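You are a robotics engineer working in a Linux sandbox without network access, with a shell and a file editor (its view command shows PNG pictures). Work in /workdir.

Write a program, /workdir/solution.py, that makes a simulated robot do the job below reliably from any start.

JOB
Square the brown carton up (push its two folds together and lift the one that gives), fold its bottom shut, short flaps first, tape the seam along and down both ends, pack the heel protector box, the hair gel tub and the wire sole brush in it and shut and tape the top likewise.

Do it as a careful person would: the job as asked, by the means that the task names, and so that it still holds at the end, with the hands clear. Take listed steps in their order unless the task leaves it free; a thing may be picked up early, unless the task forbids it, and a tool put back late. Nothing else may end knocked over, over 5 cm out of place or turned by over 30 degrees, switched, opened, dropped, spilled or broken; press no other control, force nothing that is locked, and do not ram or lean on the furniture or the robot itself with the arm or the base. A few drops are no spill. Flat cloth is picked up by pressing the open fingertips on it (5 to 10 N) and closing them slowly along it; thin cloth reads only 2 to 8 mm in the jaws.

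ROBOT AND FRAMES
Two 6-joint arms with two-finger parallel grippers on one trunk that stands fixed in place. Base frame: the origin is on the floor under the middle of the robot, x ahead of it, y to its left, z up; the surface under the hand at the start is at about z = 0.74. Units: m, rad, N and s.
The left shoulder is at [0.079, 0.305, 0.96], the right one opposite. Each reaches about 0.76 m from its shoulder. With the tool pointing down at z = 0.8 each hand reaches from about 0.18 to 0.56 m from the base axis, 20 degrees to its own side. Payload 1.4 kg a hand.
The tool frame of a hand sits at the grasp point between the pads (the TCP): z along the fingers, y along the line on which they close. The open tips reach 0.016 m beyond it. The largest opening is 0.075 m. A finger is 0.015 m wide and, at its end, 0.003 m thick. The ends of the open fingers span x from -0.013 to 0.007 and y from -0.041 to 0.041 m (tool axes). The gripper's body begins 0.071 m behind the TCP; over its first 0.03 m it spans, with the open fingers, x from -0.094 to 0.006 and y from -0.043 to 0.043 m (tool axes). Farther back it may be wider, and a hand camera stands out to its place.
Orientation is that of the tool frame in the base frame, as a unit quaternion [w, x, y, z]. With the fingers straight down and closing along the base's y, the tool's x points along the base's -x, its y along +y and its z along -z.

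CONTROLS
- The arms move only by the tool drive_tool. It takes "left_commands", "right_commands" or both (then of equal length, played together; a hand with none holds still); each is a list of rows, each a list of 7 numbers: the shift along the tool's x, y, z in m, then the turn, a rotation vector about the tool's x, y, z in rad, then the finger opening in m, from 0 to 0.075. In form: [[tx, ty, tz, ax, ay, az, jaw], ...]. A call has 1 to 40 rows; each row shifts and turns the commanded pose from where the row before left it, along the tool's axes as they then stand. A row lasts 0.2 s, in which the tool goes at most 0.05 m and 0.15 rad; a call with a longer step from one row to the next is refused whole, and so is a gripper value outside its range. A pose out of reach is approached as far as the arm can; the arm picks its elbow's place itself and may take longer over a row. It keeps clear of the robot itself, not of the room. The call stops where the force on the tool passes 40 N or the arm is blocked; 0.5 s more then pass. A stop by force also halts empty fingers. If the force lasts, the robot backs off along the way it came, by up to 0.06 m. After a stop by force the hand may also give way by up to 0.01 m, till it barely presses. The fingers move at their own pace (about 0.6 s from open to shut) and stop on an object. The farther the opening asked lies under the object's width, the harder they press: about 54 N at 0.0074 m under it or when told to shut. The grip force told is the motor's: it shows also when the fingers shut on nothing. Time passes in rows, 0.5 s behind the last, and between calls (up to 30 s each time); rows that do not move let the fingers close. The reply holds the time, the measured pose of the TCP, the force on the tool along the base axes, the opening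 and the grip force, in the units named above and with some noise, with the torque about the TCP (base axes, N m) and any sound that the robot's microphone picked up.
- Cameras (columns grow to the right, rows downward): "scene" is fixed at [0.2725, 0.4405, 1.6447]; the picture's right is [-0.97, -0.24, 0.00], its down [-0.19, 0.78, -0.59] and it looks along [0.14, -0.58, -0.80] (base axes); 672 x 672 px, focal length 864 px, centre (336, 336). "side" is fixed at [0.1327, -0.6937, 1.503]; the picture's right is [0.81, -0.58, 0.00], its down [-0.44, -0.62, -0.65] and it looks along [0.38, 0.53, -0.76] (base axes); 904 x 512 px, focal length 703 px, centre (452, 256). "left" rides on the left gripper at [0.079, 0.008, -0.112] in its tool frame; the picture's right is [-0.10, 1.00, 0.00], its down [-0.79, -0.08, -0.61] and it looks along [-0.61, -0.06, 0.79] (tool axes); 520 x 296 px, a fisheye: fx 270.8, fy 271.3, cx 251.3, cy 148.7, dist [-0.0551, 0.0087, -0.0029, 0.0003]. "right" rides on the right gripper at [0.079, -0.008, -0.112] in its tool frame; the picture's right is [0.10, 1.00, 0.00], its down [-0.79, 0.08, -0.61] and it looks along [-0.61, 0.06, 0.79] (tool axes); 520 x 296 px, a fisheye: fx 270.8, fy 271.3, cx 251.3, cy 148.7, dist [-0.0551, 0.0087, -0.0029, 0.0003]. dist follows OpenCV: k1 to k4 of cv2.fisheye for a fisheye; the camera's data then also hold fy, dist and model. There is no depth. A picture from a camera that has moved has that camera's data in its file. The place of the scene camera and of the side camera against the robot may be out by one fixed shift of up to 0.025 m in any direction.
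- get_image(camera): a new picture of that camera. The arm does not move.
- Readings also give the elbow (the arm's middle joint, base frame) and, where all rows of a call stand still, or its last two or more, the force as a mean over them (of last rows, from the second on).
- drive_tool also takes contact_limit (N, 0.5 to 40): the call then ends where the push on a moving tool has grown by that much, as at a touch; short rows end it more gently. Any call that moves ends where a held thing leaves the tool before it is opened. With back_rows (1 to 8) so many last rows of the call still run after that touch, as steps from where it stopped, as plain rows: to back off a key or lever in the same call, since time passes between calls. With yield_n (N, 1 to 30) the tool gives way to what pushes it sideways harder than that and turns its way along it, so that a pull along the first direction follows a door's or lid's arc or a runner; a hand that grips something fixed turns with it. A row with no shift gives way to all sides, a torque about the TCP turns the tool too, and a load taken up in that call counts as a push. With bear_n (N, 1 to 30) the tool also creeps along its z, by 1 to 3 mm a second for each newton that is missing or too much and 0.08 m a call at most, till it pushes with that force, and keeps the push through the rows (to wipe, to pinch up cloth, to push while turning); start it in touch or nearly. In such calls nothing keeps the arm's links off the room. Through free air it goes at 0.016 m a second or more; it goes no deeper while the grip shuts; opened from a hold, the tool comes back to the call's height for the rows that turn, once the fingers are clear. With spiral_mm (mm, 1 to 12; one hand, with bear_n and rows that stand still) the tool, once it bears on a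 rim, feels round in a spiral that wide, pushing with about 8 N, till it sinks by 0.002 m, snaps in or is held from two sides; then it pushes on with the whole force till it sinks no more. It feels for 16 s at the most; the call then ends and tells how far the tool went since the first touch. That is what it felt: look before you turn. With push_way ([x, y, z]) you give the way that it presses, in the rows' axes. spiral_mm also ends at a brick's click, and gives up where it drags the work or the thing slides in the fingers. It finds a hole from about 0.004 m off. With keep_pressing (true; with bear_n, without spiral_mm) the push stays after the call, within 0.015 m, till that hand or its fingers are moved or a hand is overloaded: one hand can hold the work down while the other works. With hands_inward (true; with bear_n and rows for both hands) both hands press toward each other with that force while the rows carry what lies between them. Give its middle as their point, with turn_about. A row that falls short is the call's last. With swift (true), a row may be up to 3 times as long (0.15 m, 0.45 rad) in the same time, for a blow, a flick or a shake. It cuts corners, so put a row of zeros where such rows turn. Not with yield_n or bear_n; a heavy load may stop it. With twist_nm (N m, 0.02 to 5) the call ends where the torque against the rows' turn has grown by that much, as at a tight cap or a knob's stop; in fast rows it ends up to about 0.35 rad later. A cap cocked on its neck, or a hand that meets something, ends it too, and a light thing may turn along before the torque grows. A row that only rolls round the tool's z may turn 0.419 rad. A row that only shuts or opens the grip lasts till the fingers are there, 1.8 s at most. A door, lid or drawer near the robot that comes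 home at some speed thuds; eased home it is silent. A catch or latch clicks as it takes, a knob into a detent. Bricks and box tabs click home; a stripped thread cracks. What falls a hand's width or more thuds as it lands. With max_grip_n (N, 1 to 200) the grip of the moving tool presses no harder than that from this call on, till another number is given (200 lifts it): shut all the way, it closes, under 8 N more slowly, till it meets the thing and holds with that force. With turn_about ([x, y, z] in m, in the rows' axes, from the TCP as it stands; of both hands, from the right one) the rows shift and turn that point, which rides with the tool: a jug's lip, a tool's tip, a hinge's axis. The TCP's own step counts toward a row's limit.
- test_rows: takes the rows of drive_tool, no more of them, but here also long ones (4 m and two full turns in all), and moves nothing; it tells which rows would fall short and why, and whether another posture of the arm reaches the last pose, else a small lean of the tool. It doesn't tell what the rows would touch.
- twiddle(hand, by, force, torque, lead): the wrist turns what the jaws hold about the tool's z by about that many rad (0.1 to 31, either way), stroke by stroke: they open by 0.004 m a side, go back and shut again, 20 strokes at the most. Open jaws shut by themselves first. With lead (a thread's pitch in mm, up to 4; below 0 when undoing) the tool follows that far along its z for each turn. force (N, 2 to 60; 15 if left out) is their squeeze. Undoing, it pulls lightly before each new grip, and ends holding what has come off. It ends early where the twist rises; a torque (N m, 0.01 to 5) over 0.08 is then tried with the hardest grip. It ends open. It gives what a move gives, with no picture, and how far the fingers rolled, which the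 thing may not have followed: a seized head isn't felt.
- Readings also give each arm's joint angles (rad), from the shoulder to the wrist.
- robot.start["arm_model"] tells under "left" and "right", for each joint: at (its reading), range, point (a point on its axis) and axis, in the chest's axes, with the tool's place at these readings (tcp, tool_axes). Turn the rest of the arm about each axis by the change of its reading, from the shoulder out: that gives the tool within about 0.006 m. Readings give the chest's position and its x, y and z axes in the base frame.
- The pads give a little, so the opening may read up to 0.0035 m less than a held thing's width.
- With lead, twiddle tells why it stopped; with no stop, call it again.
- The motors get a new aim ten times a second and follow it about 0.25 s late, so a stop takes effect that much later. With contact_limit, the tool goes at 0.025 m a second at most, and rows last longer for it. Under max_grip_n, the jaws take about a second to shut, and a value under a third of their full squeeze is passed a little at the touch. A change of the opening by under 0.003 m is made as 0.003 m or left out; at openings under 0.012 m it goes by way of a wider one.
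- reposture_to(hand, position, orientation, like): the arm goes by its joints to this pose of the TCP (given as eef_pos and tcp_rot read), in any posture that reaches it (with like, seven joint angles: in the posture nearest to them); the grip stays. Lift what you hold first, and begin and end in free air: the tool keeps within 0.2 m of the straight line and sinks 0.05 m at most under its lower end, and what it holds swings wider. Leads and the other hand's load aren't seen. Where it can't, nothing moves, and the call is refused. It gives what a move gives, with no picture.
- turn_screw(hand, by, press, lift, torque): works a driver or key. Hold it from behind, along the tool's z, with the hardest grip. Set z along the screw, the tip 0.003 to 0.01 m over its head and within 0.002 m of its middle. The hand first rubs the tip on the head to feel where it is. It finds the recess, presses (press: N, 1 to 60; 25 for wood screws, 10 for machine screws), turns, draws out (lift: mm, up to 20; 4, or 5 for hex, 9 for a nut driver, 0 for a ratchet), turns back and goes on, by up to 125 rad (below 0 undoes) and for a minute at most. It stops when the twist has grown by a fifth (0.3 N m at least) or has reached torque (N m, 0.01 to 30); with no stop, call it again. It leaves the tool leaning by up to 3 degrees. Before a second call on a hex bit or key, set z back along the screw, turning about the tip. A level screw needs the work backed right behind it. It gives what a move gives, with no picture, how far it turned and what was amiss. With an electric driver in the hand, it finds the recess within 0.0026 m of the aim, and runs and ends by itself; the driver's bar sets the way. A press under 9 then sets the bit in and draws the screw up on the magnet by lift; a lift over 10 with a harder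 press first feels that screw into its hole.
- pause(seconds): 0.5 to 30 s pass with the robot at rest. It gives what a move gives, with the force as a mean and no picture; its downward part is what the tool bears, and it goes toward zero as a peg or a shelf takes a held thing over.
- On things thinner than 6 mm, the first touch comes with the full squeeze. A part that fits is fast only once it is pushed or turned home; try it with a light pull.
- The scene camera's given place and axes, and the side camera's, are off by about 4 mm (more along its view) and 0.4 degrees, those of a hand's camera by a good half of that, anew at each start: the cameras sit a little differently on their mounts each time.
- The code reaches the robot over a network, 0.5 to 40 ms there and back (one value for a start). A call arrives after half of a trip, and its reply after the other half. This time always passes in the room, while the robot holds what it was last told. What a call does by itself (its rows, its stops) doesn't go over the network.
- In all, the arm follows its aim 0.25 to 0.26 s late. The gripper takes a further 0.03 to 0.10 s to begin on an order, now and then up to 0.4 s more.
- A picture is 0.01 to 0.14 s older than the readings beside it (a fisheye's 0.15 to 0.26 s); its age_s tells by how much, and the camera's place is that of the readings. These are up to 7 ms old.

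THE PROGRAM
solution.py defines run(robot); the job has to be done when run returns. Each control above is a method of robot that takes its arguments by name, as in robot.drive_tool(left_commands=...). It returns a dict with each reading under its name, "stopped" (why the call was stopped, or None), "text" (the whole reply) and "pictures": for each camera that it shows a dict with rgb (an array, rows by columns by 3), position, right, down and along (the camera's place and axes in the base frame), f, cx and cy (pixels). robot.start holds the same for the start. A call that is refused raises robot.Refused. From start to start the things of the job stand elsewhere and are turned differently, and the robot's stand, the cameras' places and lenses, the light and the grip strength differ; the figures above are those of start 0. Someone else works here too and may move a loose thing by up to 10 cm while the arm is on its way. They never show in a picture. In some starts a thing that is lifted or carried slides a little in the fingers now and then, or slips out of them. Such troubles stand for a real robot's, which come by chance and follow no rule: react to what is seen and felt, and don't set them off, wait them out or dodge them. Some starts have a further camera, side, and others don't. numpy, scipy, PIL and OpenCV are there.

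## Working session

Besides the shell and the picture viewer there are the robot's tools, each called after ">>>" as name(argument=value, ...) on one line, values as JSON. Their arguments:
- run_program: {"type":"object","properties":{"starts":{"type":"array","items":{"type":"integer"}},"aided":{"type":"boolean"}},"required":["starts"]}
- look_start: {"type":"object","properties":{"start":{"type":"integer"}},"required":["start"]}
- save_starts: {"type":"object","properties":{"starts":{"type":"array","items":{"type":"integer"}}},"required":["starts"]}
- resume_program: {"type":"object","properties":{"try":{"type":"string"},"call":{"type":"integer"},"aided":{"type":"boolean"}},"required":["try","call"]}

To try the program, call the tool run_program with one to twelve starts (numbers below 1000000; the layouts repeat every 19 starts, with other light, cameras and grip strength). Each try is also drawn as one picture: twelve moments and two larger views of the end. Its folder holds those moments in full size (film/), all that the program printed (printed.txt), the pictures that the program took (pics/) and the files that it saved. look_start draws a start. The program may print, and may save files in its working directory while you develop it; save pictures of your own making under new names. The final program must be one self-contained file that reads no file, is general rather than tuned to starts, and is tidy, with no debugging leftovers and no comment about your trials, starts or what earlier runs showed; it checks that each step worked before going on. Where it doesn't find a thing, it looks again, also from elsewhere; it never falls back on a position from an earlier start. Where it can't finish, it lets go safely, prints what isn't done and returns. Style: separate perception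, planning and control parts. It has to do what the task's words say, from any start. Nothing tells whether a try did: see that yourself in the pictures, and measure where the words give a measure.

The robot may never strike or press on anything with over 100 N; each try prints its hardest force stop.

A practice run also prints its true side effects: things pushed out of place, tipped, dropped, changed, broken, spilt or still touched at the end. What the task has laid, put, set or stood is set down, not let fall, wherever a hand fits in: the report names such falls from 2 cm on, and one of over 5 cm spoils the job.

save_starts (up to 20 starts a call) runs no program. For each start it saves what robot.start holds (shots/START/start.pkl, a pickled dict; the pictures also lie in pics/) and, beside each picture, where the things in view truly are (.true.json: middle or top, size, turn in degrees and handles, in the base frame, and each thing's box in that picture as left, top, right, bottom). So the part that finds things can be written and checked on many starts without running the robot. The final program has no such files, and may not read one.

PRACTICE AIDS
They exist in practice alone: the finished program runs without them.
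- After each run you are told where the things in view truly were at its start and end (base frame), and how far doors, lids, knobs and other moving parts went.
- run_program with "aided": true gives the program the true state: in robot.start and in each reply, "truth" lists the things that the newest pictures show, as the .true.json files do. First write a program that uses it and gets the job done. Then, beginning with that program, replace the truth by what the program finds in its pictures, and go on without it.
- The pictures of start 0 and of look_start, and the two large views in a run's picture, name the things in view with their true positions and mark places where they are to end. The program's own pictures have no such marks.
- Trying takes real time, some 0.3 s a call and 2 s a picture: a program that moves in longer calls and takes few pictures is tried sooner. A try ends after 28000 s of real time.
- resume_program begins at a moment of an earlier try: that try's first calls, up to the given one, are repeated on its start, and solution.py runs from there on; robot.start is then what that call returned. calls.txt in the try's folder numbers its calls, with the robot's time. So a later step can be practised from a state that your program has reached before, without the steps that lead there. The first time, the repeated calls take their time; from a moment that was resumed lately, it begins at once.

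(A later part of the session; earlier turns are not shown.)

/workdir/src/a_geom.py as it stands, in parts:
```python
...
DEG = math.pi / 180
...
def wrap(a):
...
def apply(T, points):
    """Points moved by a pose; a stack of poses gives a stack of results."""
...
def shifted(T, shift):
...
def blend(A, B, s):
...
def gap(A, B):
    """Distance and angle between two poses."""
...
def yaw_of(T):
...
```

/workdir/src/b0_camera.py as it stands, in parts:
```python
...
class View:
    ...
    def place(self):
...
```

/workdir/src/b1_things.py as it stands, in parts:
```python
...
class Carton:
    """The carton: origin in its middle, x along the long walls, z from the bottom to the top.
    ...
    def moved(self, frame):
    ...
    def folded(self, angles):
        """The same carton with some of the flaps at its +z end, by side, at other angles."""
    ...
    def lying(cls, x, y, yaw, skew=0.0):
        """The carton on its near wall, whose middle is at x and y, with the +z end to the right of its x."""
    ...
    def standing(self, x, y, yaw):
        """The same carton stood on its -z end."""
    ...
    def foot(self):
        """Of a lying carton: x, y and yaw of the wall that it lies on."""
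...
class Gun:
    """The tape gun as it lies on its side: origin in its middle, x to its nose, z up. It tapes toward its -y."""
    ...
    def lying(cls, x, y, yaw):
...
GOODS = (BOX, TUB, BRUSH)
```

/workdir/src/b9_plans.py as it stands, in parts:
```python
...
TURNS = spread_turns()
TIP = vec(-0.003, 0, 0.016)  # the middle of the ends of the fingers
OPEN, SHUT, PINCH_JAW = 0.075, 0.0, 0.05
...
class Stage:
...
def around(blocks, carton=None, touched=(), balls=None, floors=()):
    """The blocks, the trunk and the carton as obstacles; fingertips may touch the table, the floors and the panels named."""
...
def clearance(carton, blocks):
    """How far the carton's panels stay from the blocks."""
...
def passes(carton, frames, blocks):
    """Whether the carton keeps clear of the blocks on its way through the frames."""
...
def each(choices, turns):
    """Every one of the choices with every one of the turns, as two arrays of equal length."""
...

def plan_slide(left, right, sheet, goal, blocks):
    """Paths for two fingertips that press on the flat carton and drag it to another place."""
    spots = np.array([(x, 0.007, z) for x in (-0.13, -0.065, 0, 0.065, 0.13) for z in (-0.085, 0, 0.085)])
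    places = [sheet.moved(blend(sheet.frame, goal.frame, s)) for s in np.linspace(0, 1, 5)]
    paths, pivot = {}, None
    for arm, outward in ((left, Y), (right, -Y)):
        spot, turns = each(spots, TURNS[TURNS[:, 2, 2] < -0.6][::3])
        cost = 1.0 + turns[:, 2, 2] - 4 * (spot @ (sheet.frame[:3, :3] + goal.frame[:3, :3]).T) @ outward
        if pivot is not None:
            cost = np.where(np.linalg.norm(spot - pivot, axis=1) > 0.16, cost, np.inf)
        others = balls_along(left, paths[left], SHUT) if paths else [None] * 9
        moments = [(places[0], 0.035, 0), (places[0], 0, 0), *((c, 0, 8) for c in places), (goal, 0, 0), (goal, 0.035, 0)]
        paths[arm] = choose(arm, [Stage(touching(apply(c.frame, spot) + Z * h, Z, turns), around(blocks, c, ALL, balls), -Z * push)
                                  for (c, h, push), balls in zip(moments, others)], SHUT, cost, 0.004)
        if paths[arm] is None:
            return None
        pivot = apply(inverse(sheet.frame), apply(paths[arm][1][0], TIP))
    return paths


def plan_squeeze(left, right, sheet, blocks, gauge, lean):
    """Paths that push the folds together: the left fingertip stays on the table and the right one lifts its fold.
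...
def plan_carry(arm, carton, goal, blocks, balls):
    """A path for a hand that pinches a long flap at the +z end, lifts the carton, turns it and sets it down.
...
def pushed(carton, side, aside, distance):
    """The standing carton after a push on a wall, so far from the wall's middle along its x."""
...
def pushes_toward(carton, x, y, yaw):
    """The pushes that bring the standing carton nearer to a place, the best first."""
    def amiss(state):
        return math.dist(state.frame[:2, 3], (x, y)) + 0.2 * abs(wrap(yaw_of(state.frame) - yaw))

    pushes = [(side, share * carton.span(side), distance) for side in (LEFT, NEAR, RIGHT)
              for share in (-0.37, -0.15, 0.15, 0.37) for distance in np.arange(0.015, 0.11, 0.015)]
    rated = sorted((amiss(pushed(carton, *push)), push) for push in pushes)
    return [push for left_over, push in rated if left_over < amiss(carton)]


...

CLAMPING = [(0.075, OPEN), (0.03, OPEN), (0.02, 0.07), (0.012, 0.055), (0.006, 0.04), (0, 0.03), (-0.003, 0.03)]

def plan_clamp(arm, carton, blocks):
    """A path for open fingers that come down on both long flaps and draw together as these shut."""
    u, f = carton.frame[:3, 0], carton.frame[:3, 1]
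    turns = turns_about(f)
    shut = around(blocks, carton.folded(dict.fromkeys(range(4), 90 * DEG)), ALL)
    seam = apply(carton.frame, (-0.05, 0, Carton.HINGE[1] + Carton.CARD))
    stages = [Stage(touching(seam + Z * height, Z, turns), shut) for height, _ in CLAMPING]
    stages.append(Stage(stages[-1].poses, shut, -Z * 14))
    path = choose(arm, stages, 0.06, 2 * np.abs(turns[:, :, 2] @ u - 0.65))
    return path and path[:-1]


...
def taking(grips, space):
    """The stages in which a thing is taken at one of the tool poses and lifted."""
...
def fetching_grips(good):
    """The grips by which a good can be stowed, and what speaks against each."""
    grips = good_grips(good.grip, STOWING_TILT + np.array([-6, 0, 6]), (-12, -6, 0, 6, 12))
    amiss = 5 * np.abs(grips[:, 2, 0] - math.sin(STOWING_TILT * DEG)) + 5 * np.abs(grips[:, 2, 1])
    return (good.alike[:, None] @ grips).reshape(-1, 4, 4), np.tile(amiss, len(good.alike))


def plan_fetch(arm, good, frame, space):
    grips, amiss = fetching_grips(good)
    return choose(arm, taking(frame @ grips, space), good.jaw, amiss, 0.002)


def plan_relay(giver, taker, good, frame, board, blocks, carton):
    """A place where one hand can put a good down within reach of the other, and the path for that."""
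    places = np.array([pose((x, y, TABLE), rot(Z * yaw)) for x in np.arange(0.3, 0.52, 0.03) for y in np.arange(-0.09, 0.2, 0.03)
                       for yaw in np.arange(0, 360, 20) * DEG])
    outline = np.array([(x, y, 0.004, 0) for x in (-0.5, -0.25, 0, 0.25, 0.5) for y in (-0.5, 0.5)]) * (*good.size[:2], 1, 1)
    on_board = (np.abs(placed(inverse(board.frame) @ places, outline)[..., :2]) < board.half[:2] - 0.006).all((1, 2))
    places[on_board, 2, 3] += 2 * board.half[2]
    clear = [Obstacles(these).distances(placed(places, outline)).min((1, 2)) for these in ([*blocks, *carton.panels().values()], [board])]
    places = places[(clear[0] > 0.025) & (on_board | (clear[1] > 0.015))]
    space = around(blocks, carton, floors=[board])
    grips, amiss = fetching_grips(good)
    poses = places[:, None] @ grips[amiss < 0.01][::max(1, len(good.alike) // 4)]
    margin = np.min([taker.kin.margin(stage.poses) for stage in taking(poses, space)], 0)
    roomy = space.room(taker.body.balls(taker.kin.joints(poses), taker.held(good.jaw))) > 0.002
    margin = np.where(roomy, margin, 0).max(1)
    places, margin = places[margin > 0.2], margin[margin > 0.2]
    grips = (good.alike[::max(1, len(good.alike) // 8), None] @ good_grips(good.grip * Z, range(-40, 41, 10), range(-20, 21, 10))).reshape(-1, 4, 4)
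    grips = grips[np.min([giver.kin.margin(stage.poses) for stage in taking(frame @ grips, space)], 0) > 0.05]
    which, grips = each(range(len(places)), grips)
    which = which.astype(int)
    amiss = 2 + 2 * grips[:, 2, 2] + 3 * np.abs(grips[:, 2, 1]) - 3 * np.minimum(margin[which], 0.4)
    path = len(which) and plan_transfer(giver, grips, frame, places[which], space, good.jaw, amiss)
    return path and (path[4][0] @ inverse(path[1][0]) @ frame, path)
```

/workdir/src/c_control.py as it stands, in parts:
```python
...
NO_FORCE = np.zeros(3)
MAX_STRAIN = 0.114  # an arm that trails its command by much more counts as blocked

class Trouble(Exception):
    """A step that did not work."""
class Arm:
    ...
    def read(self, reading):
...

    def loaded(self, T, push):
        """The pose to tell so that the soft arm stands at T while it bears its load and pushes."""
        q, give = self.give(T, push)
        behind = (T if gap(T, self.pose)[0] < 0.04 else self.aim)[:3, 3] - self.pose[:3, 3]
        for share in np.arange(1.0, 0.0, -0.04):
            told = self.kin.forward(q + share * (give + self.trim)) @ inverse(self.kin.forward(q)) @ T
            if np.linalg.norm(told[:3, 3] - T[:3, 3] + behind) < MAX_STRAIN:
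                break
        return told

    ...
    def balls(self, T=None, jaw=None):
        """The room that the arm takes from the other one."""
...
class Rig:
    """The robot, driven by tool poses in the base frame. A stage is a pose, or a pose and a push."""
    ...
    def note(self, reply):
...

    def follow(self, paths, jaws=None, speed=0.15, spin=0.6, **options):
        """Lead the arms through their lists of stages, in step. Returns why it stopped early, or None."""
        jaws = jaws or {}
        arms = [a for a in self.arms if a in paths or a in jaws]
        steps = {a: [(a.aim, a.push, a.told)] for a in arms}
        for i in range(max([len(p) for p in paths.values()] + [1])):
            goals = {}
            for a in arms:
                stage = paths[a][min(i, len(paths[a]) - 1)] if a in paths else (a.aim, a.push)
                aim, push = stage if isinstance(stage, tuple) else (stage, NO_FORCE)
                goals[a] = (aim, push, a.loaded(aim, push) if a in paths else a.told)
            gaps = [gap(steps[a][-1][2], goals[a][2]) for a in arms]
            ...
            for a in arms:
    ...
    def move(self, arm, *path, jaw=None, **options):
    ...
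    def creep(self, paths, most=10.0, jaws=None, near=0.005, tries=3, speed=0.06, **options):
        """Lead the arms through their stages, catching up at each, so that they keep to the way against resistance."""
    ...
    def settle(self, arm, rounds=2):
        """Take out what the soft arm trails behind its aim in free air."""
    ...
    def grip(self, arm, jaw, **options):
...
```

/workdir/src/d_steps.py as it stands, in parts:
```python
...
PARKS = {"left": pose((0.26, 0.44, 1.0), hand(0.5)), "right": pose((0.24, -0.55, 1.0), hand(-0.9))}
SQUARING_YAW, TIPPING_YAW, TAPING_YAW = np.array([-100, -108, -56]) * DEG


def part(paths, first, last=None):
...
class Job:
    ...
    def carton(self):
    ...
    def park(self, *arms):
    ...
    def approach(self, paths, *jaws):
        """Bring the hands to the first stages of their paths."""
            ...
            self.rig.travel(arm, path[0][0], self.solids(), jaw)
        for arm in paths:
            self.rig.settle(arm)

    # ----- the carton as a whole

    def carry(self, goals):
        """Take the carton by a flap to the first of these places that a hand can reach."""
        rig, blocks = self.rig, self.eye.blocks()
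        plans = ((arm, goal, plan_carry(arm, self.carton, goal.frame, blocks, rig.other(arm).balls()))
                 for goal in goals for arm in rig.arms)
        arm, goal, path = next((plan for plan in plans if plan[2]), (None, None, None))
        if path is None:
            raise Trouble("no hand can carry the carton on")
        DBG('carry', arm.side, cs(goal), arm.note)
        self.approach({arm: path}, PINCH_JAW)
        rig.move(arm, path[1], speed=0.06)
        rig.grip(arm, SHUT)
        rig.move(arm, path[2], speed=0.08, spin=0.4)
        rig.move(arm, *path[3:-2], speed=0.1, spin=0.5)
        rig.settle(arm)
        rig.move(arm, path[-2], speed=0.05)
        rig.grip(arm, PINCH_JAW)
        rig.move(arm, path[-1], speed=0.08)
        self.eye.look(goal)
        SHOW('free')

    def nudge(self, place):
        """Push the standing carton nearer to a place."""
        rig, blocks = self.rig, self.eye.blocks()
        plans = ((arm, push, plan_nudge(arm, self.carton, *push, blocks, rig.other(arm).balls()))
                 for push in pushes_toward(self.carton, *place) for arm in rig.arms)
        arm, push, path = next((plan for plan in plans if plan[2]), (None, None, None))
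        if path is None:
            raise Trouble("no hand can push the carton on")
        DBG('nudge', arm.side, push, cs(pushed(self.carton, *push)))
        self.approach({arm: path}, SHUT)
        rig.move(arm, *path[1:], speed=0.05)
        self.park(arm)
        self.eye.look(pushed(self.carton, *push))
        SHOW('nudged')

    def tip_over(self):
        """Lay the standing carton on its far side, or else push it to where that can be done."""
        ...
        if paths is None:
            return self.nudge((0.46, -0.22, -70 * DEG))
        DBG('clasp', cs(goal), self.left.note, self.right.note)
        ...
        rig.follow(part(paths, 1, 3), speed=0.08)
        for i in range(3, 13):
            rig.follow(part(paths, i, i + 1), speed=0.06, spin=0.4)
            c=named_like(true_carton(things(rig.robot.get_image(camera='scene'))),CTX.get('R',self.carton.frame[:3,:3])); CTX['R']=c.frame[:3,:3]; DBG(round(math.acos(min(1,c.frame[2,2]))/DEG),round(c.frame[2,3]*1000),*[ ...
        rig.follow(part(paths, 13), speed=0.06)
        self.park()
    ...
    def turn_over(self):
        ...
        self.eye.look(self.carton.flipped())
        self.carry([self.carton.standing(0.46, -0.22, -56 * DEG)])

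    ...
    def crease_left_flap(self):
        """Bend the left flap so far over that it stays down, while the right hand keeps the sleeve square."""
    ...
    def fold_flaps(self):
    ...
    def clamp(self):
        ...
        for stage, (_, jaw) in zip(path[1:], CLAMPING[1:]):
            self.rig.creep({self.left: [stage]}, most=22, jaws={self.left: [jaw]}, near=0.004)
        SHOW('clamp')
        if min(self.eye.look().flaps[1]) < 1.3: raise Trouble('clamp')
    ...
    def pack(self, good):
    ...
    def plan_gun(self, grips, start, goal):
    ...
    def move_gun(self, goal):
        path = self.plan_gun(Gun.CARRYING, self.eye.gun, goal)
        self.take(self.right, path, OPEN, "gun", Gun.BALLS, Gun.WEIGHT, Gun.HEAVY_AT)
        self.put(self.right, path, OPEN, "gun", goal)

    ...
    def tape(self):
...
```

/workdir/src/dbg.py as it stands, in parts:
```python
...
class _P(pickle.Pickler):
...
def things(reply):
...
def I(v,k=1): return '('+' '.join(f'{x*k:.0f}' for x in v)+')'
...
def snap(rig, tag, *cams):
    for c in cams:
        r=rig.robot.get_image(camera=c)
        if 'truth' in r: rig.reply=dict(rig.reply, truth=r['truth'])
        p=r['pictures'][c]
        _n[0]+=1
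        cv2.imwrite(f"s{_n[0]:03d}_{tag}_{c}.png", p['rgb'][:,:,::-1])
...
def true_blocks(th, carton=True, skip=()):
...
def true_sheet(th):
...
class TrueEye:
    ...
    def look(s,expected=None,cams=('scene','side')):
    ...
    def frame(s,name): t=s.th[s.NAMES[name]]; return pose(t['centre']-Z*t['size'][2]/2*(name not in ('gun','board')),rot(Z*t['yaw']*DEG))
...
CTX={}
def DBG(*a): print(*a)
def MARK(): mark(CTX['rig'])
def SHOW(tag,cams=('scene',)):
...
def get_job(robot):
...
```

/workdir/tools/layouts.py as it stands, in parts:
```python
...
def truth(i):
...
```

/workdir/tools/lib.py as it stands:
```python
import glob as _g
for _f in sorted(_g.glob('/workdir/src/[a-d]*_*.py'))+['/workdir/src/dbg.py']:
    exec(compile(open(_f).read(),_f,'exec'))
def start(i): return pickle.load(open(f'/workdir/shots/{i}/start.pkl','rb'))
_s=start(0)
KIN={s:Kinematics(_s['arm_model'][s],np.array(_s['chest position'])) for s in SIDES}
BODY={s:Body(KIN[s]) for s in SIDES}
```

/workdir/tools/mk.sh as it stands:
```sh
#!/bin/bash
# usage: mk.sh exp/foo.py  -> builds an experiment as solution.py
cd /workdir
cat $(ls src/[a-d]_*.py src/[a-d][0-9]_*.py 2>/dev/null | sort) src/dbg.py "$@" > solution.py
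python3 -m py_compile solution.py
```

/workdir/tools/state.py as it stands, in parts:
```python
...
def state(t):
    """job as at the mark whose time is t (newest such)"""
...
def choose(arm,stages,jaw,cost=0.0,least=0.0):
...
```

```bash
cd /workdir && python3 - <<'E'
p='src/c_control.py'; s=open(p).read()
s=s.replace('''MAX_STRAIN = 0.114  # an arm that trails its command by much more counts as blocked''','''# An arm that ends a call much farther from its command counts as blocked: in a firm push, and in a light one.
MAX_STRAIN, LIGHT_STRAIN = 0.114, 0.085''')
s=s.replace("def loaded(self, T, push):","def loaded(self, T, push, strain=MAX_STRAIN):").replace("+ behind) < MAX_STRAIN:","+ behind) < strain:")
s=s.replace("def follow(self, paths, jaws=None, speed=0.15, spin=0.6, **options):","def follow(self, paths, jaws=None, speed=0.15, spin=0.6, strain=MAX_STRAIN, **options):")
s=s.replace('''        for i in range(max([len(p) for p in paths.values()] + [1])):
            goals = {}''','''        stages = max([len(p) for p in paths.values()] + [1])
        for i in range(stages):
            goals, most = {}, strain if i == stages - 1 else MAX_STRAIN''')
s=s.replace("a.loaded(aim, push) if a in paths else a.told","a.loaded(aim, push, most) if a in paths else a.told")
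open(p,'w').write(s)
p='src/b9_plans.py'; s=open(p).read()
s=s.replace("CLAMPING = [(0.075, OPEN), (0.03, OPEN), (0.02, 0.07), (0.012, 0.055), (0.006, 0.04), (0, 0.03), (-0.003, 0.03)]","CLAMPING = [(0.075, OPEN), (0.035, OPEN), (0.025, 0.058), (0.014, 0.038), (0.005, 0.027), (-0.002, 0.027)]  # height, opening")
s=s.replace("seam = apply(carton.frame, (-0.05, 0,","seam = apply(carton.frame, (-0.06, 0,")
open(p,'w').write(s)
p='src/d_steps.py'; s=open(p).read()
s=s.replace('''jaws={self.left: [jaw]}, near=0.004)
''','''jaws={self.left: [jaw]}, near=0.004, tries=2, strain=LIGHT_STRAIN)
        firmly = (path[-1][0], -Z * 4)
        self.rig.move(self.left, firmly, firmly, firmly, path[-1], strain=LIGHT_STRAIN)
''')
open(p,'w').write(s)
E
cat > exp/q1.py <<'E'
def run(robot):
    j=get_job(robot); c=j.eye.look(j.carton.folded({}))
    try:
        j.tape(); j.park(); j.eye.look(); MARK()
    except Trouble as e: print('TROUBLE',e)
E
tools/mk.sh exp/q1.py
```

```text
(no output)
```

>>> resume_program(try="086_start0", call=591, aided=true)

```text
start 0: the program ran to its end; ended at 738 s after 91 calls; force stops 0; side effects: none; picture: runs/087_start0/film.png
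truly, at the start (base frame, m): brown carton middle [0.43, -0.27, 0.742], turned -58.0 degrees; heel protector box middle [0.326, 0.103, 0.764], turned -165.0 degrees; brown carton inside top [0.394, -0.292, 0.808], turned -58.0 degrees; hair gel tub middle [0.406, 0.044, 0.766], turned -168.0 degrees; wire sole brush middle [0.383, -0.042, 0.761], turned -171.0 degrees; brown carton front bottom flap middle [0.361, -0.312, 0.742], turned to 0.0 degrees (shut 90.0, open 0.0); brown carton left bottom flap middle [0.346, -0.28, 0.748], turned to 0.0 degrees (shut 90.0, open 0.0); brown carton back bottom flap middle [0.429, -0.423, 0.75], turned to 0.0 degrees (shut 90.0, open 0.0); brown carton left wall middle [0.412, -0.24, 0.748], turned to 2.0 degrees (shut 90.0, open 0.0); brown carton back wall middle [0.498, -0.381, 0.75], turned to 178.0 degrees (shut 90.0, open 0.0); brown carton left top flap middle [0.478, -0.199, 0.748], turned to 0.0 degrees (shut 90.0, open 0.0); brown carton front top flap middle [0.499, -0.227, 0.742], turned to 0.0 degrees (shut 90.0, open 0.0); brown carton back top flap middle [0.567, -0.338, 0.75], turned to 0.0 degrees (shut 90.0, open 0.0); red tape gun middle [0.46, -0.673, 0.769], turned 5.0 degrees; goods board middle [0.366, 0.038, 0.744], turned -168.0 degrees; carton leaflet middle [0.785, -0.317, 0.873], turned -107.0 degrees
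truly, at the end (base frame, m): brown carton middle [0.506, -0.188, 0.79], turned -50.0 degrees; red tape gun middle [0.401, -0.608, 0.769], turned 30.0 degrees; brown carton back wall middle [0.404, -0.275, 0.79], turned to 90.3 degrees (shut 90.0, open 0.0); brown carton back top flap middle [0.43, -0.253, 0.838], turned to 89.8 degrees (shut 90.0, open 0.0); brown carton right top flap middle [0.5, -0.284, 0.834], turned to 89.7 degrees (shut 90.0, open 0.0); brown carton right wall middle [0.521, -0.309, 0.79], turned to 89.7 degrees (shut 90.0, open 0.0); brown carton back bottom flap middle [0.43, -0.253, 0.742], turned to 90.0 degrees (shut 90.0, open 0.0); brown carton left top flap middle [0.411, -0.179, 0.834], turned to 89.7 degrees (shut 90.0, open 0.0); brown carton front top flap middle [0.481, -0.209, 0.838], turned to 90.0 degrees (shut 90.0, open 0.0)
truly, parts that move: brown carton front bottom flap turns from 90 (shut) to 0 (open) degrees: 0 at the start, 0 to 90.1 on the way, 90 at the end; brown carton left bottom flap turns from 90 (shut) to 0 (open) degrees: 0 at the start, 0 to 0 on the way, 0 at the end; brown carton back bottom flap turns from 90 (shut) to 0 (open) degrees: 0 at the start, 0 to 90 on the way, 90 at the end; brown carton left wall turns from 90 (shut) to 0 (open) degrees: 2 at the start, 2 to 89.9 on the way, 89.7 at the end; brown carton back wall turns from 90 (shut) to 0 (open) degrees: 178 at the start, 90.1 to 178 on the way, 90.3 at the end; brown carton left top flap turns from 90 (shut) to 0 (open) degrees: 0 at the start, 0 to 159.4 on the way, 89.7 at the end; brown carton front top flap turns from 90 (shut) to 0 (open) degrees: 0 at the start, -0.8 to 90.1 on the way, 90 at the end; brown carton back top flap turns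 from 90 (shut) to 0 (open) degrees: 0 at the start, -1.3 to 90 on the way, 89.8 at the end
resume at [619.5      0.3962  -0.1074   0.8673   0.2372  -0.5506   0.9981] nearest 0.00022360679774996675
took gun 0.0218 (48 -22 11)
[clamp] c(453 -230 790) yaw-51  sk0 +(90 87 90 89) L(4 -6 4)(-0 2 8) R(-0 2 -6)(-0 0 -5)
MARK  t 653.2 call 623
held off (-5 -4 1) (0 1 0)
(0 1 -2)(4 4 -4)   <rip, snap, rip>(-3 1 0)(12 1 -3)   <rip>(-3 -1 -4)(6 0 -6)   <rip>(-3 -1 -1)(5 -0 -6) (-9 -2 -0)(3 0 -5) (-3 1 2)(-3 -2 -4) (1 1 1)(2 1 -4) (1 -2 -2)(2 0 -0)   <rip>(1 -4 -3)(-2 -2 2)   <rip>(4 -0 -3)(1 -2 3)   <rip>(2 1 -3)(2 0 3)   <rip>(-6 0 -3)(1 1 4)   <rip>(1 -2 -4)(2 1 4)   <rip>(-2 -2 -6)(2 0 3)   <rip>(-3 -0 -8)(2 1 3) (3 -1 -1)(0 -2 4) (-2 4 -2)(1 -2 -6) (-3 1 -3)(1 -1 -2) (-3 2 -1)(-1 -0 -3) [over] c(452 -230 790) yaw-51  sk0 +(90 90 90 90) L(-1 -0 -2)(1 -0 1) R(-0 4 -1)(-1 1 -3)
MARK  t 688.2 call 651
(0.52, 0.0206, 0.0206)
  <rip>(-3 -0 -0)(-5 2 -8) (-3 2 1)(-6 -1 -1)   <rip, snap, rip>(-3 1 1)(-7 -0 1) [down] c(456 -231 790) yaw-50  sk0 +(90 90 90 90) L(4 -1 0)(-2 -1 11) R(-1 3 1)(-5 6 1)
(-1 -0 0)(-3 2 -7) (0 -1 -0)(-3 0 -6)   <snap>(1 -1 -0)(-6 4 -5) [cut] c(455 -231 790) yaw-50  sk0 +(90 90 90 90) L(1 -1 -1)(3 2 2) R(-4 -1 -2)(-0 -2 -4)
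set gun (5 4 0) 0 tilt 0
MARK  t 738.0 call 682
```

```bash
cd /workdir && ls runs/087_start0/ runs/087_start0/film; f=$(ls runs/087_start0/pics/*scene.png | tail -1); g=$(ls runs/087_start0/pics/*side.png | tail -3|head -1); python3 tools/sheet.py tmp/a.png 2 600 $f $g; python3 - <<'E'
import cv2,glob
im=cv2.imread('/workdir/runs/087_start0/film.png'); print(im.shape)
h=im.shape[0]; cv2.imwrite('/workdir/tmp/b.png',cv2.resize(im[int(h*0.55):],None,fx=0.75,fy=0.75,interpolation=cv2.INTER_AREA))
E
```

```text
runs/087_start0/:
calls.txt
film
film.png
log.pkl
pics
printed.txt
solution.py

runs/087_start0/film:
00_523s.png
01_551s.png
02_616s.png
03_619s.png
04_628s.png
05_643s.png
06_644s.png
07_687s.png
08_704s.png
09_716s.png
10_737s.png
11_738s.png
(1000, 1280, 3)
```

View /workdir/tmp/b.png

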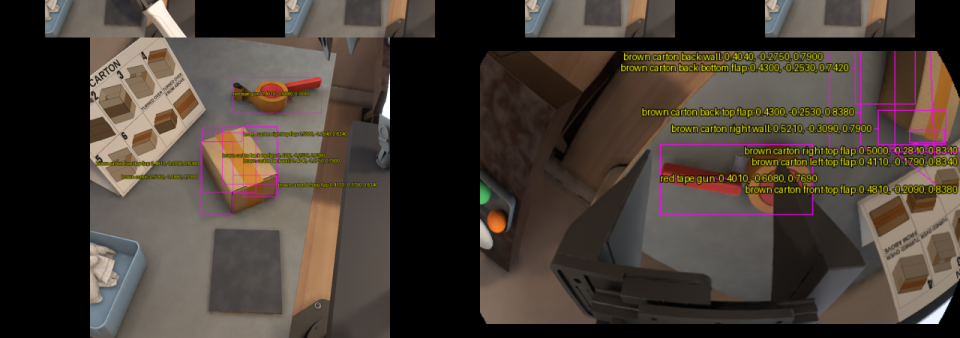

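```bash
cd /workdir && f=$(ls runs/087_start0/pics/*scene.png | tail -1); g=$(ls runs/087_start0/pics/*side.png | tail -1); h=$(ls runs/087_start0/pics/*side.png | tail -2|head -1); python3 - $f $g $h <<'E'
import cv2,sys,numpy as np
a=cv2.imread(sys.argv[1])[180:410,220:450]; b=cv2.imread(sys.argv[2])[170:400,330:560]; c=cv2.imread(sys.argv[3])[170:400,330:560]
cv2.imwrite('tmp/a.png',cv2.resize(np.hstack([a,b,c]),None,fx=2,fy=2,interpolation=cv2.INTER_CUBIC))
E
```

```text
(no output)
```

View /workdir/tmp/a.png

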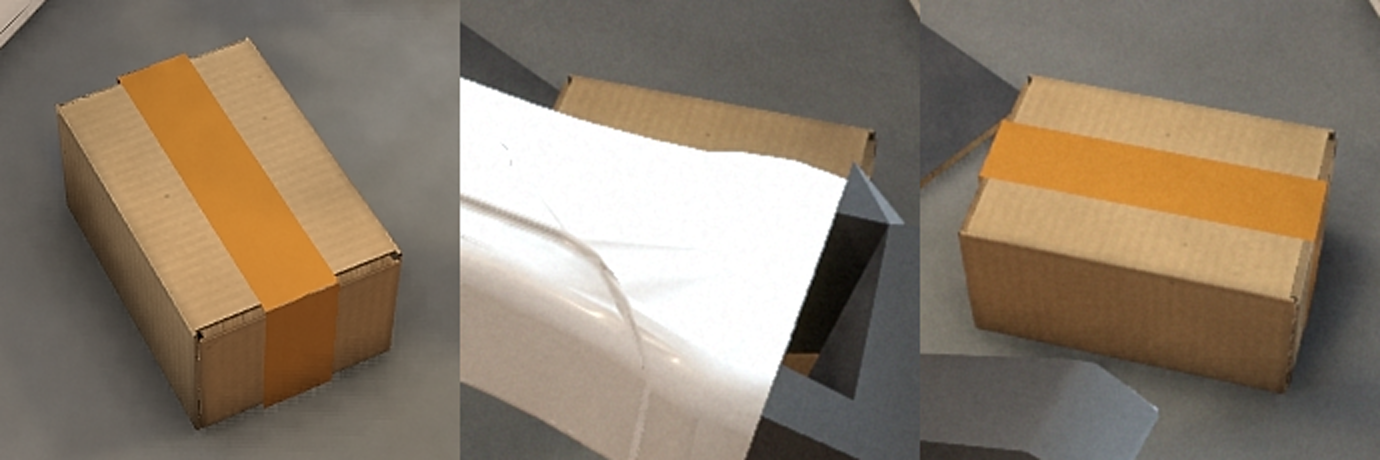

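```bash
cd /workdir
cat tools/layouts.py | head -30; grep -l "snap" runs/*/printed.txt | tail -5; grep -h "snap" runs/069*/printed.txt | cut -c1-300; ls exp | tr '\n' ' '; grep -l plan_slide exp/* tmp/*.py
```

```text
exec(open('/workdir/tools/lib.py').read())
import glob
def truth(i):
    th={}
    for f in sorted(glob.glob(f'/workdir/shots/{i}/pics/*.true.json')):
        d=json.load(open(f)); d=d.get('things',d) if isinstance(d,dict) else d
        th.update({t['name']:t for t in d})
    return th
if __name__=='__main__':
    S=300; tiles=[]
    for i in range(19):
        th=truth(i); im=np.full((230,400,3),255,np.uint8)
        px=lambda p:(int(150-p[1]*S+0),int(225-(p[0]-0.2)*S))
        def rect(c,s,yaw,col):
            R=rot(Z*yaw*DEG)[:2,:2]; P=[px(np.array(c[:2])+R@(np.array(k)*s[:2]/2)) for k in ((1,1),(1,-1),(-1,-1),(-1,1))]
            cv2.polylines(im,[np.array(P)],True,col,1,cv2.LINE_AA)
        for x in (0.25,0.4,0.6): cv2.line(im,px((x,0.5)),px((x,-0.9)),(220,220,220))
        for y in (0.3,0,-0.3): cv2.line(im,px((0.2,y)),px((0.9,y)),(220,220,220))
        for n,t in th.items():
            if n=='brown carton':
                F=flat_frame(th); rect(apply(F,[0.065,0,0]),np.array([0.33,0.228]),t['yaw'],(0,90,160)); cv2.circle(im,px(apply(F,[0,-0.08,0])),3,(0,90,160),-1)
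            elif not n.startswith('brown') and 'size' in t: rect(t['centre'],np.array(t['size']),t['yaw'],(0,0,200) if 'gun' in n else (0,0,0))
        cv2.putText(im,str(i),(4,16),0,0.6,(0,0,0),1); cv2.rectangle(im,(0,0),(399,229),(0,0,0)); tiles.append(im)
        if i<2: print([(n,t.get('size')) for n,t in th.items() if not n.startswith('brown')])
    tiles.append(tiles[0]*0)
    cv2.imwrite('/workdir/tmp/a.png',np.vstack([np.hstack(tiles[k:k+4]) for k in range(0,20,4)]))
runs/037_start15/printed.txt
runs/038_start15/printed.txt
runs/040_start15/printed.txt
runs/069_start0/printed.txt
runs/087_start0/printed.txt
(0 1 -4)(-3 2 -5) (2 -3 -1)(-5 4 -4)   <snap>(3 -0 -1)(-0 0 -10) [cut] c(442 -177 854) yaw-34  sk0 +(90 90 92 90) L(1 -1 -1)(4 1 1) R(-3 -2 -5)(1 -2 -3)
c1.py c2.py c3.py clasp_old.py close.py e1.py e2.py e3.py f1.py f2.py f3.py f4.py g1.py g2.py gun.py h1.py j1.py j2.py j3.py k1.py old_b9_ctx10.py old_b9_ctx8.py old_b9_ctx9.py old_d_ctx10.py old_d_ctx8.py old_d_ctx9.py p1.py p2.py q1.py s1.py s2.py t1.py t2.py t3.py exp/old_b9_ctx10.py
exp/old_b9_ctx8.py
exp/old_b9_ctx9.py
```

```bash
cd /workdir && cat > tmp/t10.py <<'E'
exec(open('/workdir/tools/state.py').read())
rig=Rig(Rb); L,R=rig.arms
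for a in rig.arms: a.aim=PARKS[a.side]
for i in range(19):
    th=truth(i); s=true_sheet(th) if 'brown carton' in th else None
    g=th.get('red tape gun'); b=th.get('goods board')
    others=[(n.split()[-1],I(t['centre'][:2],100),I(t['size'],100)) for n,t in th.items() if 'size' in t and not n.startswith(('brown','red tape','goods','heel','hair','wire')) and t['centre'][2]>0.73 and t['centre'][0]<0.85]
    print(i,s and I(s.foot[:2],1000),s and round(s.foot[2]/DEG),'gun',g and I(g['centre'][:2],1000),g and g['yaw'],'board',b and I(b['centre'][:2],1000),b and b['yaw'],*[' '.join(o) for o in others])
print('squeeze/carry map')
for yaw in (-115,-105,-95,-85,-75):
    for x in (0.38,0.41,0.44,0.47):
        row=[]
        for y in (-0.08,-0.12,-0.16,-0.2,-0.24):
            s=Carton.lying(x,y,yaw*DEG,88*DEG); p=plan_squeeze(L,R,s,[],0.005,33*DEG)
            if p is None: row.append('  -    '); continue
            m=min(L.note[0],R.note[0]); c=Carton.lying(x,y,yaw*DEG,0)
            q=plan_carry(R,c,c.standing(0.44,-0.21,-56*DEG).frame,[],L.balls())
            row.append(f"{m:.2f}{'C' if q else ' '}  ")
        print(yaw,x,*row)
E
time python3 tmp/t10.py
```

```text
0 (430 -270) -58 gun (460 -673) 5.0 board (366 38) -168.0 leaflet (78 -32) (42 19 26)
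1 None None gun None None board (375 284) 44.0
2 (501 -60) -72 gun None None board (575 207) -96.0
3 (327 -109) -89 gun (346 -496) -6.0 board (353 167) 123.0
4 (368 -260) 12 gun None None board (362 85) -170.0
5 (323 -197) -102 gun (417 -515) -14.0 board (369 129) -88.0 leaflet (73 -14) (42 19 26)
6 (396 -230) -60 gun (438 -598) -20.0 board (426 144) 111.0
7 (346 -212) -65 gun None None board None None
8 (475 -103) -110 gun None None board (492 198) 0.0
9 (450 -177) -119 gun None None board (422 133) 96.0
10 (514 -263) -95 gun None None board (444 72) -126.0
11 (448 -204) -82 gun None None board None None
12 (475 -248) -103 gun None None board None None
13 (476 -146) -74 gun None None board (453 98) -70.0
14 (374 -94) -74 gun None None board (337 197) 20.0
15 (442 -120) -86 gun None None board (492 177) 69.0
16 (494 -196) -78 gun (549 -496) 7.0 board (494 227) -83.0
17 (415 -138) -111 gun (379 -529) -7.0 board (308 241) -89.0 leaflet (75 -17) (42 19 26)
18 (323 -250) -86 gun (425 -554) -22.0 board (375 75) 84.0
squeeze/carry map
-115 0.38   -       -       -       -     0.31   
-115 0.41 0.62    0.57    0.43    0.28C   0.24C  
-115 0.44 0.42    0.39    0.31      -       -    
-115 0.47 0.46    0.19      -       -       -    
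-105 0.38 0.64    0.63    0.52    0.39    0.32   
-105 0.41 0.63    0.65    0.59C   0.46C   0.30C  
-105 0.44 0.63C   0.64C   0.57C   0.41C   0.33C  
-105 0.47 0.54C   0.52C   0.45C   0.31C     -    
-95 0.38 0.65    0.53    0.39    0.29    0.32   
-95 0.41 0.60C   0.50C   0.36C   0.30C   0.30C  
-95 0.44 0.54C   0.45C   0.30C   0.32C   0.34C  
-95 0.47 0.47C   0.38C   0.29C   0.33C   0.29C  
-85 0.38 0.43    0.29    0.29    0.30    0.14   
-85 0.41 0.36C   0.33C   0.30C   0.26C   0.09C  
-85 0.44 0.33C   0.32C   0.30C   0.20C     -    
-85 0.47 0.30C   0.30C   0.30C   0.11C     -    
-75 0.38 0.31    0.29    0.21      -       -    
-75 0.41 0.28C   0.28C   0.13C     -       -    
-75 0.44 0.33C   0.18C     -       -       -    
-75 0.47 0.20C     -       -       -       -    
real	0m9.737s
user	0m9.621s
sys	0m0.209s
```

```bash
cd /workdir && cp src/d_steps.py exp/old_d_ctx12.py && cp src/b9_plans.py exp/old_b9_ctx12.py && python3 - <<'E'
p='src/b9_plans.py'; s=open(p).read()
s=s.replace('''    """Paths for two fingertips that press on the flat carton and drag it to another place."""
''','''    """Paths for two fingertips that press on the flat carton and drag it to another place.

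    The fingers stand nearly upright on it, for their outer edges do not grip.
    """
''')
s=s.replace('''    paths, pivot = {}, None
''','''    if not passes(sheet, [place.frame for place in places], blocks):
        return None
    paths, pivot = {}, None
''')
s=s.replace("each(spots, TURNS[TURNS[:, 2, 2] < -0.6][::3])\n        cost = 1.0 + turns[:, 2, 2] -","each(spots, TURNS[(TURNS[:, 2, 2] < -0.75) & (np.abs(TURNS[:, 2, 1]) < 0.18)])\n        cost = 3 + 3 * turns[:, 2, 2] + 2 * np.abs(turns[:, 2, 1]) -")
s=s.replace('''def plan_slide(left,''','''def amiss(frame, goal):
    """How far a frame is from a goal, turn included."""
    far, turn = gap(frame, goal)
    return far + 0.2 * turn


def slides_toward(sheet, goal):
    """Places for the flat carton that are nearer to a goal, the best first."""
    turn = gap(sheet.frame, goal.frame)[1]
    frames = [shifted(blend(sheet.frame, goal.frame, share), (x, y, 0)) for share in np.array([1, 0.7, 0.45]) * min(1, 1 / max(turn, 1e-6))
              for x in (0, -0.025, 0.025) for y in (0, -0.025, 0.025, -0.06)]
    return [sheet.moved(T) for T in sorted(frames, key=lambda T: amiss(T, goal.frame))
            if amiss(T, goal.frame) < amiss(sheet.frame, goal.frame) - 0.015]


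def plan_slide(left,''')
s=s.replace('''    def amiss(state):
        return math.dist(state.frame[:2, 3], (x, y)) + 0.2 * abs(wrap(yaw_of(state.frame) - yaw))

''','''    goal = carton.standing(x, y, yaw).frame
''').replace("sorted((amiss(pushed(carton, *push)), push)","sorted((amiss(pushed(carton, *push).frame, goal), push)").replace("if left_over < amiss(carton)]","if left_over < amiss(carton.frame, goal)]")
s=s.replace("    amiss = 5 * np.abs(grips","    cost = 5 * np.abs(grips").replace("np.tile(amiss, len(good.alike))","np.tile(cost, len(good.alike))")
s=s.replace("grips, amiss = fetching_grips","grips, cost = fetching_grips").replace("good.jaw, amiss","good.jaw, cost").replace("grips[amiss < 0.01]","grips[cost < 0.01]").replace("    amiss = 2 + 2 * grips","    cost = 2 + 2 * grips")
open(p,'w').write(s)

p='src/d_steps.py'; s=open(p).read()
s=s.replace("SQUARING_YAW, TIPPING_YAW, TAPING_YAW = np.array([-100, -108, -56]) * DEG\n",'''# Where both arms can do the work: x, y and yaw.
SQUARING_PLACE, TIPPING_PLACE = (0.435, -0.2, -99 * DEG), (0.46, -0.22, -70 * DEG)
SHUTTING_PLACES = (0.44, -0.21, -56 * DEG), (0.46, -0.22, -56 * DEG)  # for the bottom and for the top
GUN_PLACES = [(0.39, -0.62, 30 * DEG), (0.4, -0.58, 35 * DEG)]
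''')
s=s.replace('''        for arm in paths:
            self.rig.settle(arm)

    # ----- the carton as a whole
''','''        for arm in paths:
            self.rig.settle(arm)
        REC('approach', paths)

    # ----- the carton as a whole

    def slide(self):
        """Drag the flat carton nearer to where it can be squared."""
        rig, blocks = self.rig, self.eye.blocks()
        plans = ((goal, plan_slide(*rig.arms, self.carton, goal, blocks))
                 for goal in slides_toward(self.carton, Carton.lying(*SQUARING_PLACE, self.carton.skew)))
        goal, paths = next((plan for plan in plans if plan[1]), (None, None))
        if paths is None:
            raise Trouble("the hands cannot drag the carton on")
        self.approach(paths, SHUT, SHUT)
        rig.follow(part(paths, 1, 3), speed=0.06)
        rig.follow(part(paths, 3, 6), speed=0.08)
        rig.creep(part(paths, 6, 7), most=8)
        for arm in rig.arms:
            arm.trim = np.zeros(6)
        rig.follow(part(paths, 7), speed=0.08)
        self.park()
        self.eye.look(goal)
        DBG('slid', I(self.carton.foot[:2], 1000), round(self.carton.foot[2] / DEG), 'for', I(goal.foot[:2], 1000), round(goal.foot[2] / DEG), *[I(p[0][0][2, :2], 100) for p in paths.values()])

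    def squeeze(self, gauge):
        """Push the two folds together, lift the one that gives, and bend the sleeve over till it stays square."""
        left, right, rig, sheet = self.left, self.right, self.rig, self.carton
        u = sheet.frame[:3, 0]
        paths = plan_squeeze(left, right, sheet, self.eye.blocks(), gauge, 33 * DEG)
        if paths is None:
            raise Trouble("the hands cannot reach the folds")
        self.approach(paths, SHUT, gauge)
        for i in range(1, 11):
            rig.follow(part(paths, i, i + 1), speed=0.06)
        span = np.linalg.norm(apply(left.pose, TIP) - apply(right.pose, TIP))
        DBG('span', round(span, 3))
        if span > 0.308:
            rig.follow({arm: [arm.pose, path[0]] for arm, path in paths.items()}, speed=0.06)
            self.park()
            self.eye.look(sheet)
            return
        for i in range(11, 15):
            rig.follow(part(paths, i, i + 1), speed=0.06)
        rig.move(right, paths[right][15])
        rig.move(left, left.aim, shifted(paths[left][0][0], Z * 0.03 - u * 0.06), speed=0.1)
        for stage in paths[right][16:]:
            rig.move(right, stage, speed=0.06)
        rig.move(right, shifted(right.aim, Z * 0.04 + u * 0.02))
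        self.park()
        self.eye.look(Carton.lying(*sheet.foot, 4 * DEG))
        SHOW('squared')

    def square(self):
        goal = Carton.lying(*SQUARING_PLACE, self.carton.skew).frame
        for gauge in (0.005, 0.008, 0.003):
            for _ in range(4):
                if amiss(self.carton.frame, goal) > 0.04:
                    self.slide()
            MARK()
            self.squeeze(gauge)
            if self.carton.skew < 30 * DEG:
                return
        raise Trouble("the carton does not open")
''')
s=s.replace("return self.nudge((0.46, -0.22, -70 * DEG))","return self.nudge(TIPPING_PLACE)")
i=s.index("        for i in range(3, 13):"); k=s.index("        rig.follow(part(paths, 13), speed=0.06)")
s=s[:i]+'''        for i in range(3, 13):
            rig.follow(part(paths, i, i + 1), speed=0.06, spin=0.4)
'''+s[k:]
s=s.replace("self.carry([self.carton.standing(0.46, -0.22, -56 * DEG)])","self.carry([self.carton.standing(*SHUTTING_PLACES[1])])")
s=s.replace("        self.eye.look(goal)\n        SHOW('free')\n\n    def nudge","        self.park(arm)\n        self.eye.look(goal)\n        SHOW('free')\n\n    def nudge")
s=s.replace('''        path = self.plan_gun(Gun.CARRYING, self.eye.gun, goal)
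''','''        path = self.plan_gun(Gun.CARRYING, self.eye.gun, goal)
        DBG('gun', self.right.note)
''')
s+='''
    # ----- the whole

    def do(self):
        self.park()
        self.eye.look()
        self.move_gun(Gun.lying(*GUN_PLACES[0]))
        self.park()
        MARK()
        self.square()
        MARK()
        self.carry([self.carton.standing(*SHUTTING_PLACES[0])])
        MARK()
        self.shut()
        self.turn_over()
        MARK()
        for good in GOODS:
            self.pack(good)
        MARK()
        self.shut()

    def shut(self):
        self.crease_left_flap()
        self.fold_flaps()
        MARK()
        self.tape()
        self.park()
        self.eye.look()
        MARK()
'''
open(p,'w').write(s)

p='src/dbg.py'; s=open(p).read()
s=s.replace('''        th={}
        for c in cams:
            try: th.update(things(s.rig.robot.get_image(camera=c)))
            except s.rig.robot.Refused: pass
        old=expected''','''        th=record('look',cams,expected or s.carton)
        old=expected''')
s+='''
def record(tag,cams,expected):
    """take pictures and keep them with the truth, for work on the perception"""
    rig=CTX['rig']; th={}; pics={}; seen={}
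    for c in cams:
        try: r=rig.robot.get_image(camera=c)
        except rig.robot.Refused: continue
        rig.note(r); th.update(things(r)); seen[c]=things(r); pics[c]=dict(r['pictures'][c],rgb=cv2.imencode('.png',r['pictures'][c]['rgb'])[1])
    with open('looks.pkl','ab') as f: _P(f).dump(dict(tag=tag,step=[x.function for x in __import__('inspect').stack(0)[2:5]],t=rig.reply['time_s'],pics=pics,truth=th,seen=seen,expected=expected,held=CTX['eye'].held,
        arms={a.side:dict(pose=a.pose,q=a.q,width=a.width,cargo=a.cargo,force=a.force,told=a.told) for a in rig.arms}))
    return th
def REC(tag,arms): record(tag,('scene','side',*[a.side for a in arms]),CTX['eye'].carton)
'''
open(p,'w').write(s)
E
cat > exp/all.py <<'E'
def run(robot):
    j=get_job(robot)
    try: j.do()
    except Trouble as e: print('TROUBLE',e)
E
cat > tmp/t11.py <<'E'
exec(open('/workdir/tools/state.py').read())
rig=Rig(Rb); L,R=rig.arms
for a in rig.arms: a.aim=PARKS[a.side]
for i in range(19):
    th=truth(i)
    if 'brown carton' not in th: continue
    s=true_sheet(th); B=true_blocks(th,False,['red tape gun'])+Gun.blocks(Gun.lying(*GUN_PLACES[0])); goal=Carton.lying(*SQUARING_PLACE,s.skew); t0=time.time(); print(i,end=' ')
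    for k in range(4):
        if amiss(s.frame,goal.frame)<=0.04: break
        for n,g in enumerate(slides_toward(s,goal)):
            p=plan_slide(L,R,s,g,B)
            if p: break
        else: print('FAIL',end=''); break
        s=g; print(n,I(s.foot[:2],1000),round(s.foot[2]/DEG),*[I(q[0][0][2,:2],100) for q in p.values()],end=' | ')
    print('sq',plan_squeeze(L,R,s,B,0.005,33*DEG) is not None,L.note[:2],R.note[:2],round(time.time()-t0,1))
E
tools/mk.sh exp/all.py && python3 tmp/t11.py
```

```text
0 2 (435 -225) -99 (-59 4) (0 0) | sq False (0.33, 0.0163) (0.28, -0.013) 1.1
2 0 (435 -200) -99 (-16 0) (0 0) | sq False (0.75, 0.0199) (0.32, -0.0051) 0.9
3 0 (435 -200) -99 (31 -2) (0 0) | sq False (0.75, 0.0199) (0.32, -0.0051) 1.6
4 0 (382 -209) -45 (-31 -3) (15 4) | 0 (435 -200) -99 (-45 -0) (0 0) | sq False (0.75, 0.0198) (0.32, -0.0051) 2.3
5 0 (435 -200) -99 (31 -2) (0 0) | sq False (0.75, 0.0199) (0.32, -0.0051) 1.5
6 0 (435 -200) -99 (-45 -0) (0 0) | sq False (0.75, 0.0199) (0.32, -0.0051) 1.0
7 0 (435 -200) -99 (-45 -0) (0 0) | sq False (0.38, 0.0127) (0.32, -0.0051) 1.2
8 0 (435 -200) -99 (-16 0) (0 0) | sq False (0.75, 0.0199) (0.32, -0.0051) 1.4
9 0 (435 -200) -99 (-16 -0) (0 0) | sq False (0.75, 0.0199) (0.32, -0.0051) 1.5
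10 0 (435 -200) -99 (-59 -2) (0 0) | sq False (0.38, 0.0046) (0.32, -0.0051) 1.1
11 0 (435 -200) -99 (15 -4) (0 0) | sq False (0.53, 0.0163) (0.32, -0.0051) 1.4
12 0 (435 -200) -99 (-45 -0) (0 0) | sq False (0.38, -0.0012) (0.32, -0.0051) 1.4
13 0 (435 -200) -99 (-16 0) (0 0) | sq False (0.75, 0.0199) (0.32, -0.0051) 1.2
14 0 (435 -200) -99 (-16 -0) (0 0) | sq False (0.75, 0.0199) (0.32, -0.0051) 1.5
15 0 (435 -200) -99 (-16 0) (0 0) | sq False (0.75, 0.0199) (0.32, -0.0051) 1.4
16 0 (435 -200) -99 (-30 5) (0 0) | sq False (0.75, 0.0199) (0.32, -0.0051) 1.1
17 0 (435 -200) -99 (-16 0) (0 0) | sq False (0.75, 0.0199) (0.32, -0.0051) 1.6
18 0 (435 -200) -99 (-45 -0) (0 0) | sq False (0.75, 0.0199) (0.32, -0.0051) 1.2
```

```bash
cd /workdir && cat > tmp/t12.py <<'E'
exec(open('/workdir/tools/state.py').read())
rig=Rig(Rb); L,R=rig.arms
for a in rig.arms: a.aim=PARKS[a.side]
print('gun places: taping margin')
for yaw in (20,30,40):
  for x in (0.33,0.36,0.39,0.42):
    row=[]
    for y in (-0.58,-0.62,-0.65,-0.68):
        G=Gun.lying(x,y,yaw*DEG); sp=around([]); m=[]
        for gr in (Gun.TAPING,Gun.CARRYING):
            p=choose(R,taking(G@gr,sp),OPEN); m.append(R.note[0] if p else -1)
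        p=plan_squeeze(L,R,Carton.lying(0.435,-0.19,-99*DEG,88*DEG),Gun.blocks(G),0.005,33*DEG)
        row.append(I([*m,R.note[1]*10],100).ljust(14))
    print(yaw,x,*row)
for i in (0,4,7,10,12,18):
    th=truth(i); B=true_blocks(th,False,['red tape gun'])+Gun.blocks(Gun.lying(*GUN_PLACES[0])); print(i,end=' ')
    for y in (-0.14,-0.16,-0.18,-0.2,-0.22):
        s=Carton.lying(0.435,y,-99*DEG,88*DEG); p=plan_squeeze(L,R,s,B,0.005,33*DEG); print(I([L.note[1],R.note[1],clearance(s,B)],1000),end=' ')
    print()
E
python3 tmp/t12.py
```

```text
gun places: taping margin
20 0.33 (42 61 3)      (46 53 4)      (49 46 27)     (46 37 31)    
20 0.36 (35 56 -12)    (39 48 4)      (42 40 22)     (44 36 31)    
20 0.39 (28 51 -10)    (33 41 3)      (36 31 18)     (39 41 31)    
20 0.42 (22 43 -10)    (27 32 12)     (30 35 22)     (33 31 31)    
30 0.33 (59 60 -8)     (52 52 19)     (42 45 22)     (28 35 31)    
30 0.36 (52 55 -14)    (51 47 2)      (40 38 18)     (25 27 31)    
30 0.39 (46 49 -14)    (49 39 1)      (37 33 16)     (18 16 31)    
30 0.42 (40 42 -10)    (45 38 3)      (31 28 22)     (-100 -100 31)
40 0.33 (52 51 -10)    (39 45 3)      (26 41 18)     (-100 34 31)  
40 0.36 (51 54 -14)    (37 45 8)      (21 37 13)     (-100 24 31)  
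40 0.39 (48 48 -14)    (32 38 -5)     (14 27 15)     (-100 -100 31)
40 0.42 (44 40 -12)    (26 28 -6)     (-100 9 11)    (-100 -100 31)
0 (-8 31 -3) (-8 20 -3) (-5 1 -3) (2 -5 5) (13 -10 25) 
4 (-1 31 -3) (11 20 15) (16 1 34) (20 -5 54) (20 -10 67) 
7 (-18 31 11) (-10 20 31) (5 1 51) (13 -5 71) (16 -10 67) 
10 (-12 31 1) (-12 20 13) (-5 1 29) (5 -5 48) (18 -10 67) 
12 (-20 31 3) (-20 20 17) (-12 1 36) (-1 -5 56) (12 -10 67) 
18 (-5 31 19) (6 20 39) (18 1 59) (20 -5 79) (20 -10 67) 
```

```bash
cd /workdir && python3 tools/sheet.py tmp/a.png 5 400 $(for i in $(seq 0 18); do ls shots/$i/pics/*scene.png; done); ls shots/1/pics
```

```text
000_left.json
000_left.png
000_left.true.json
000_right.json
000_right.png
000_right.true.json
000_scene.json
000_scene.png
000_scene.true.json
000_side.json
000_side.png
000_side.true.json
```

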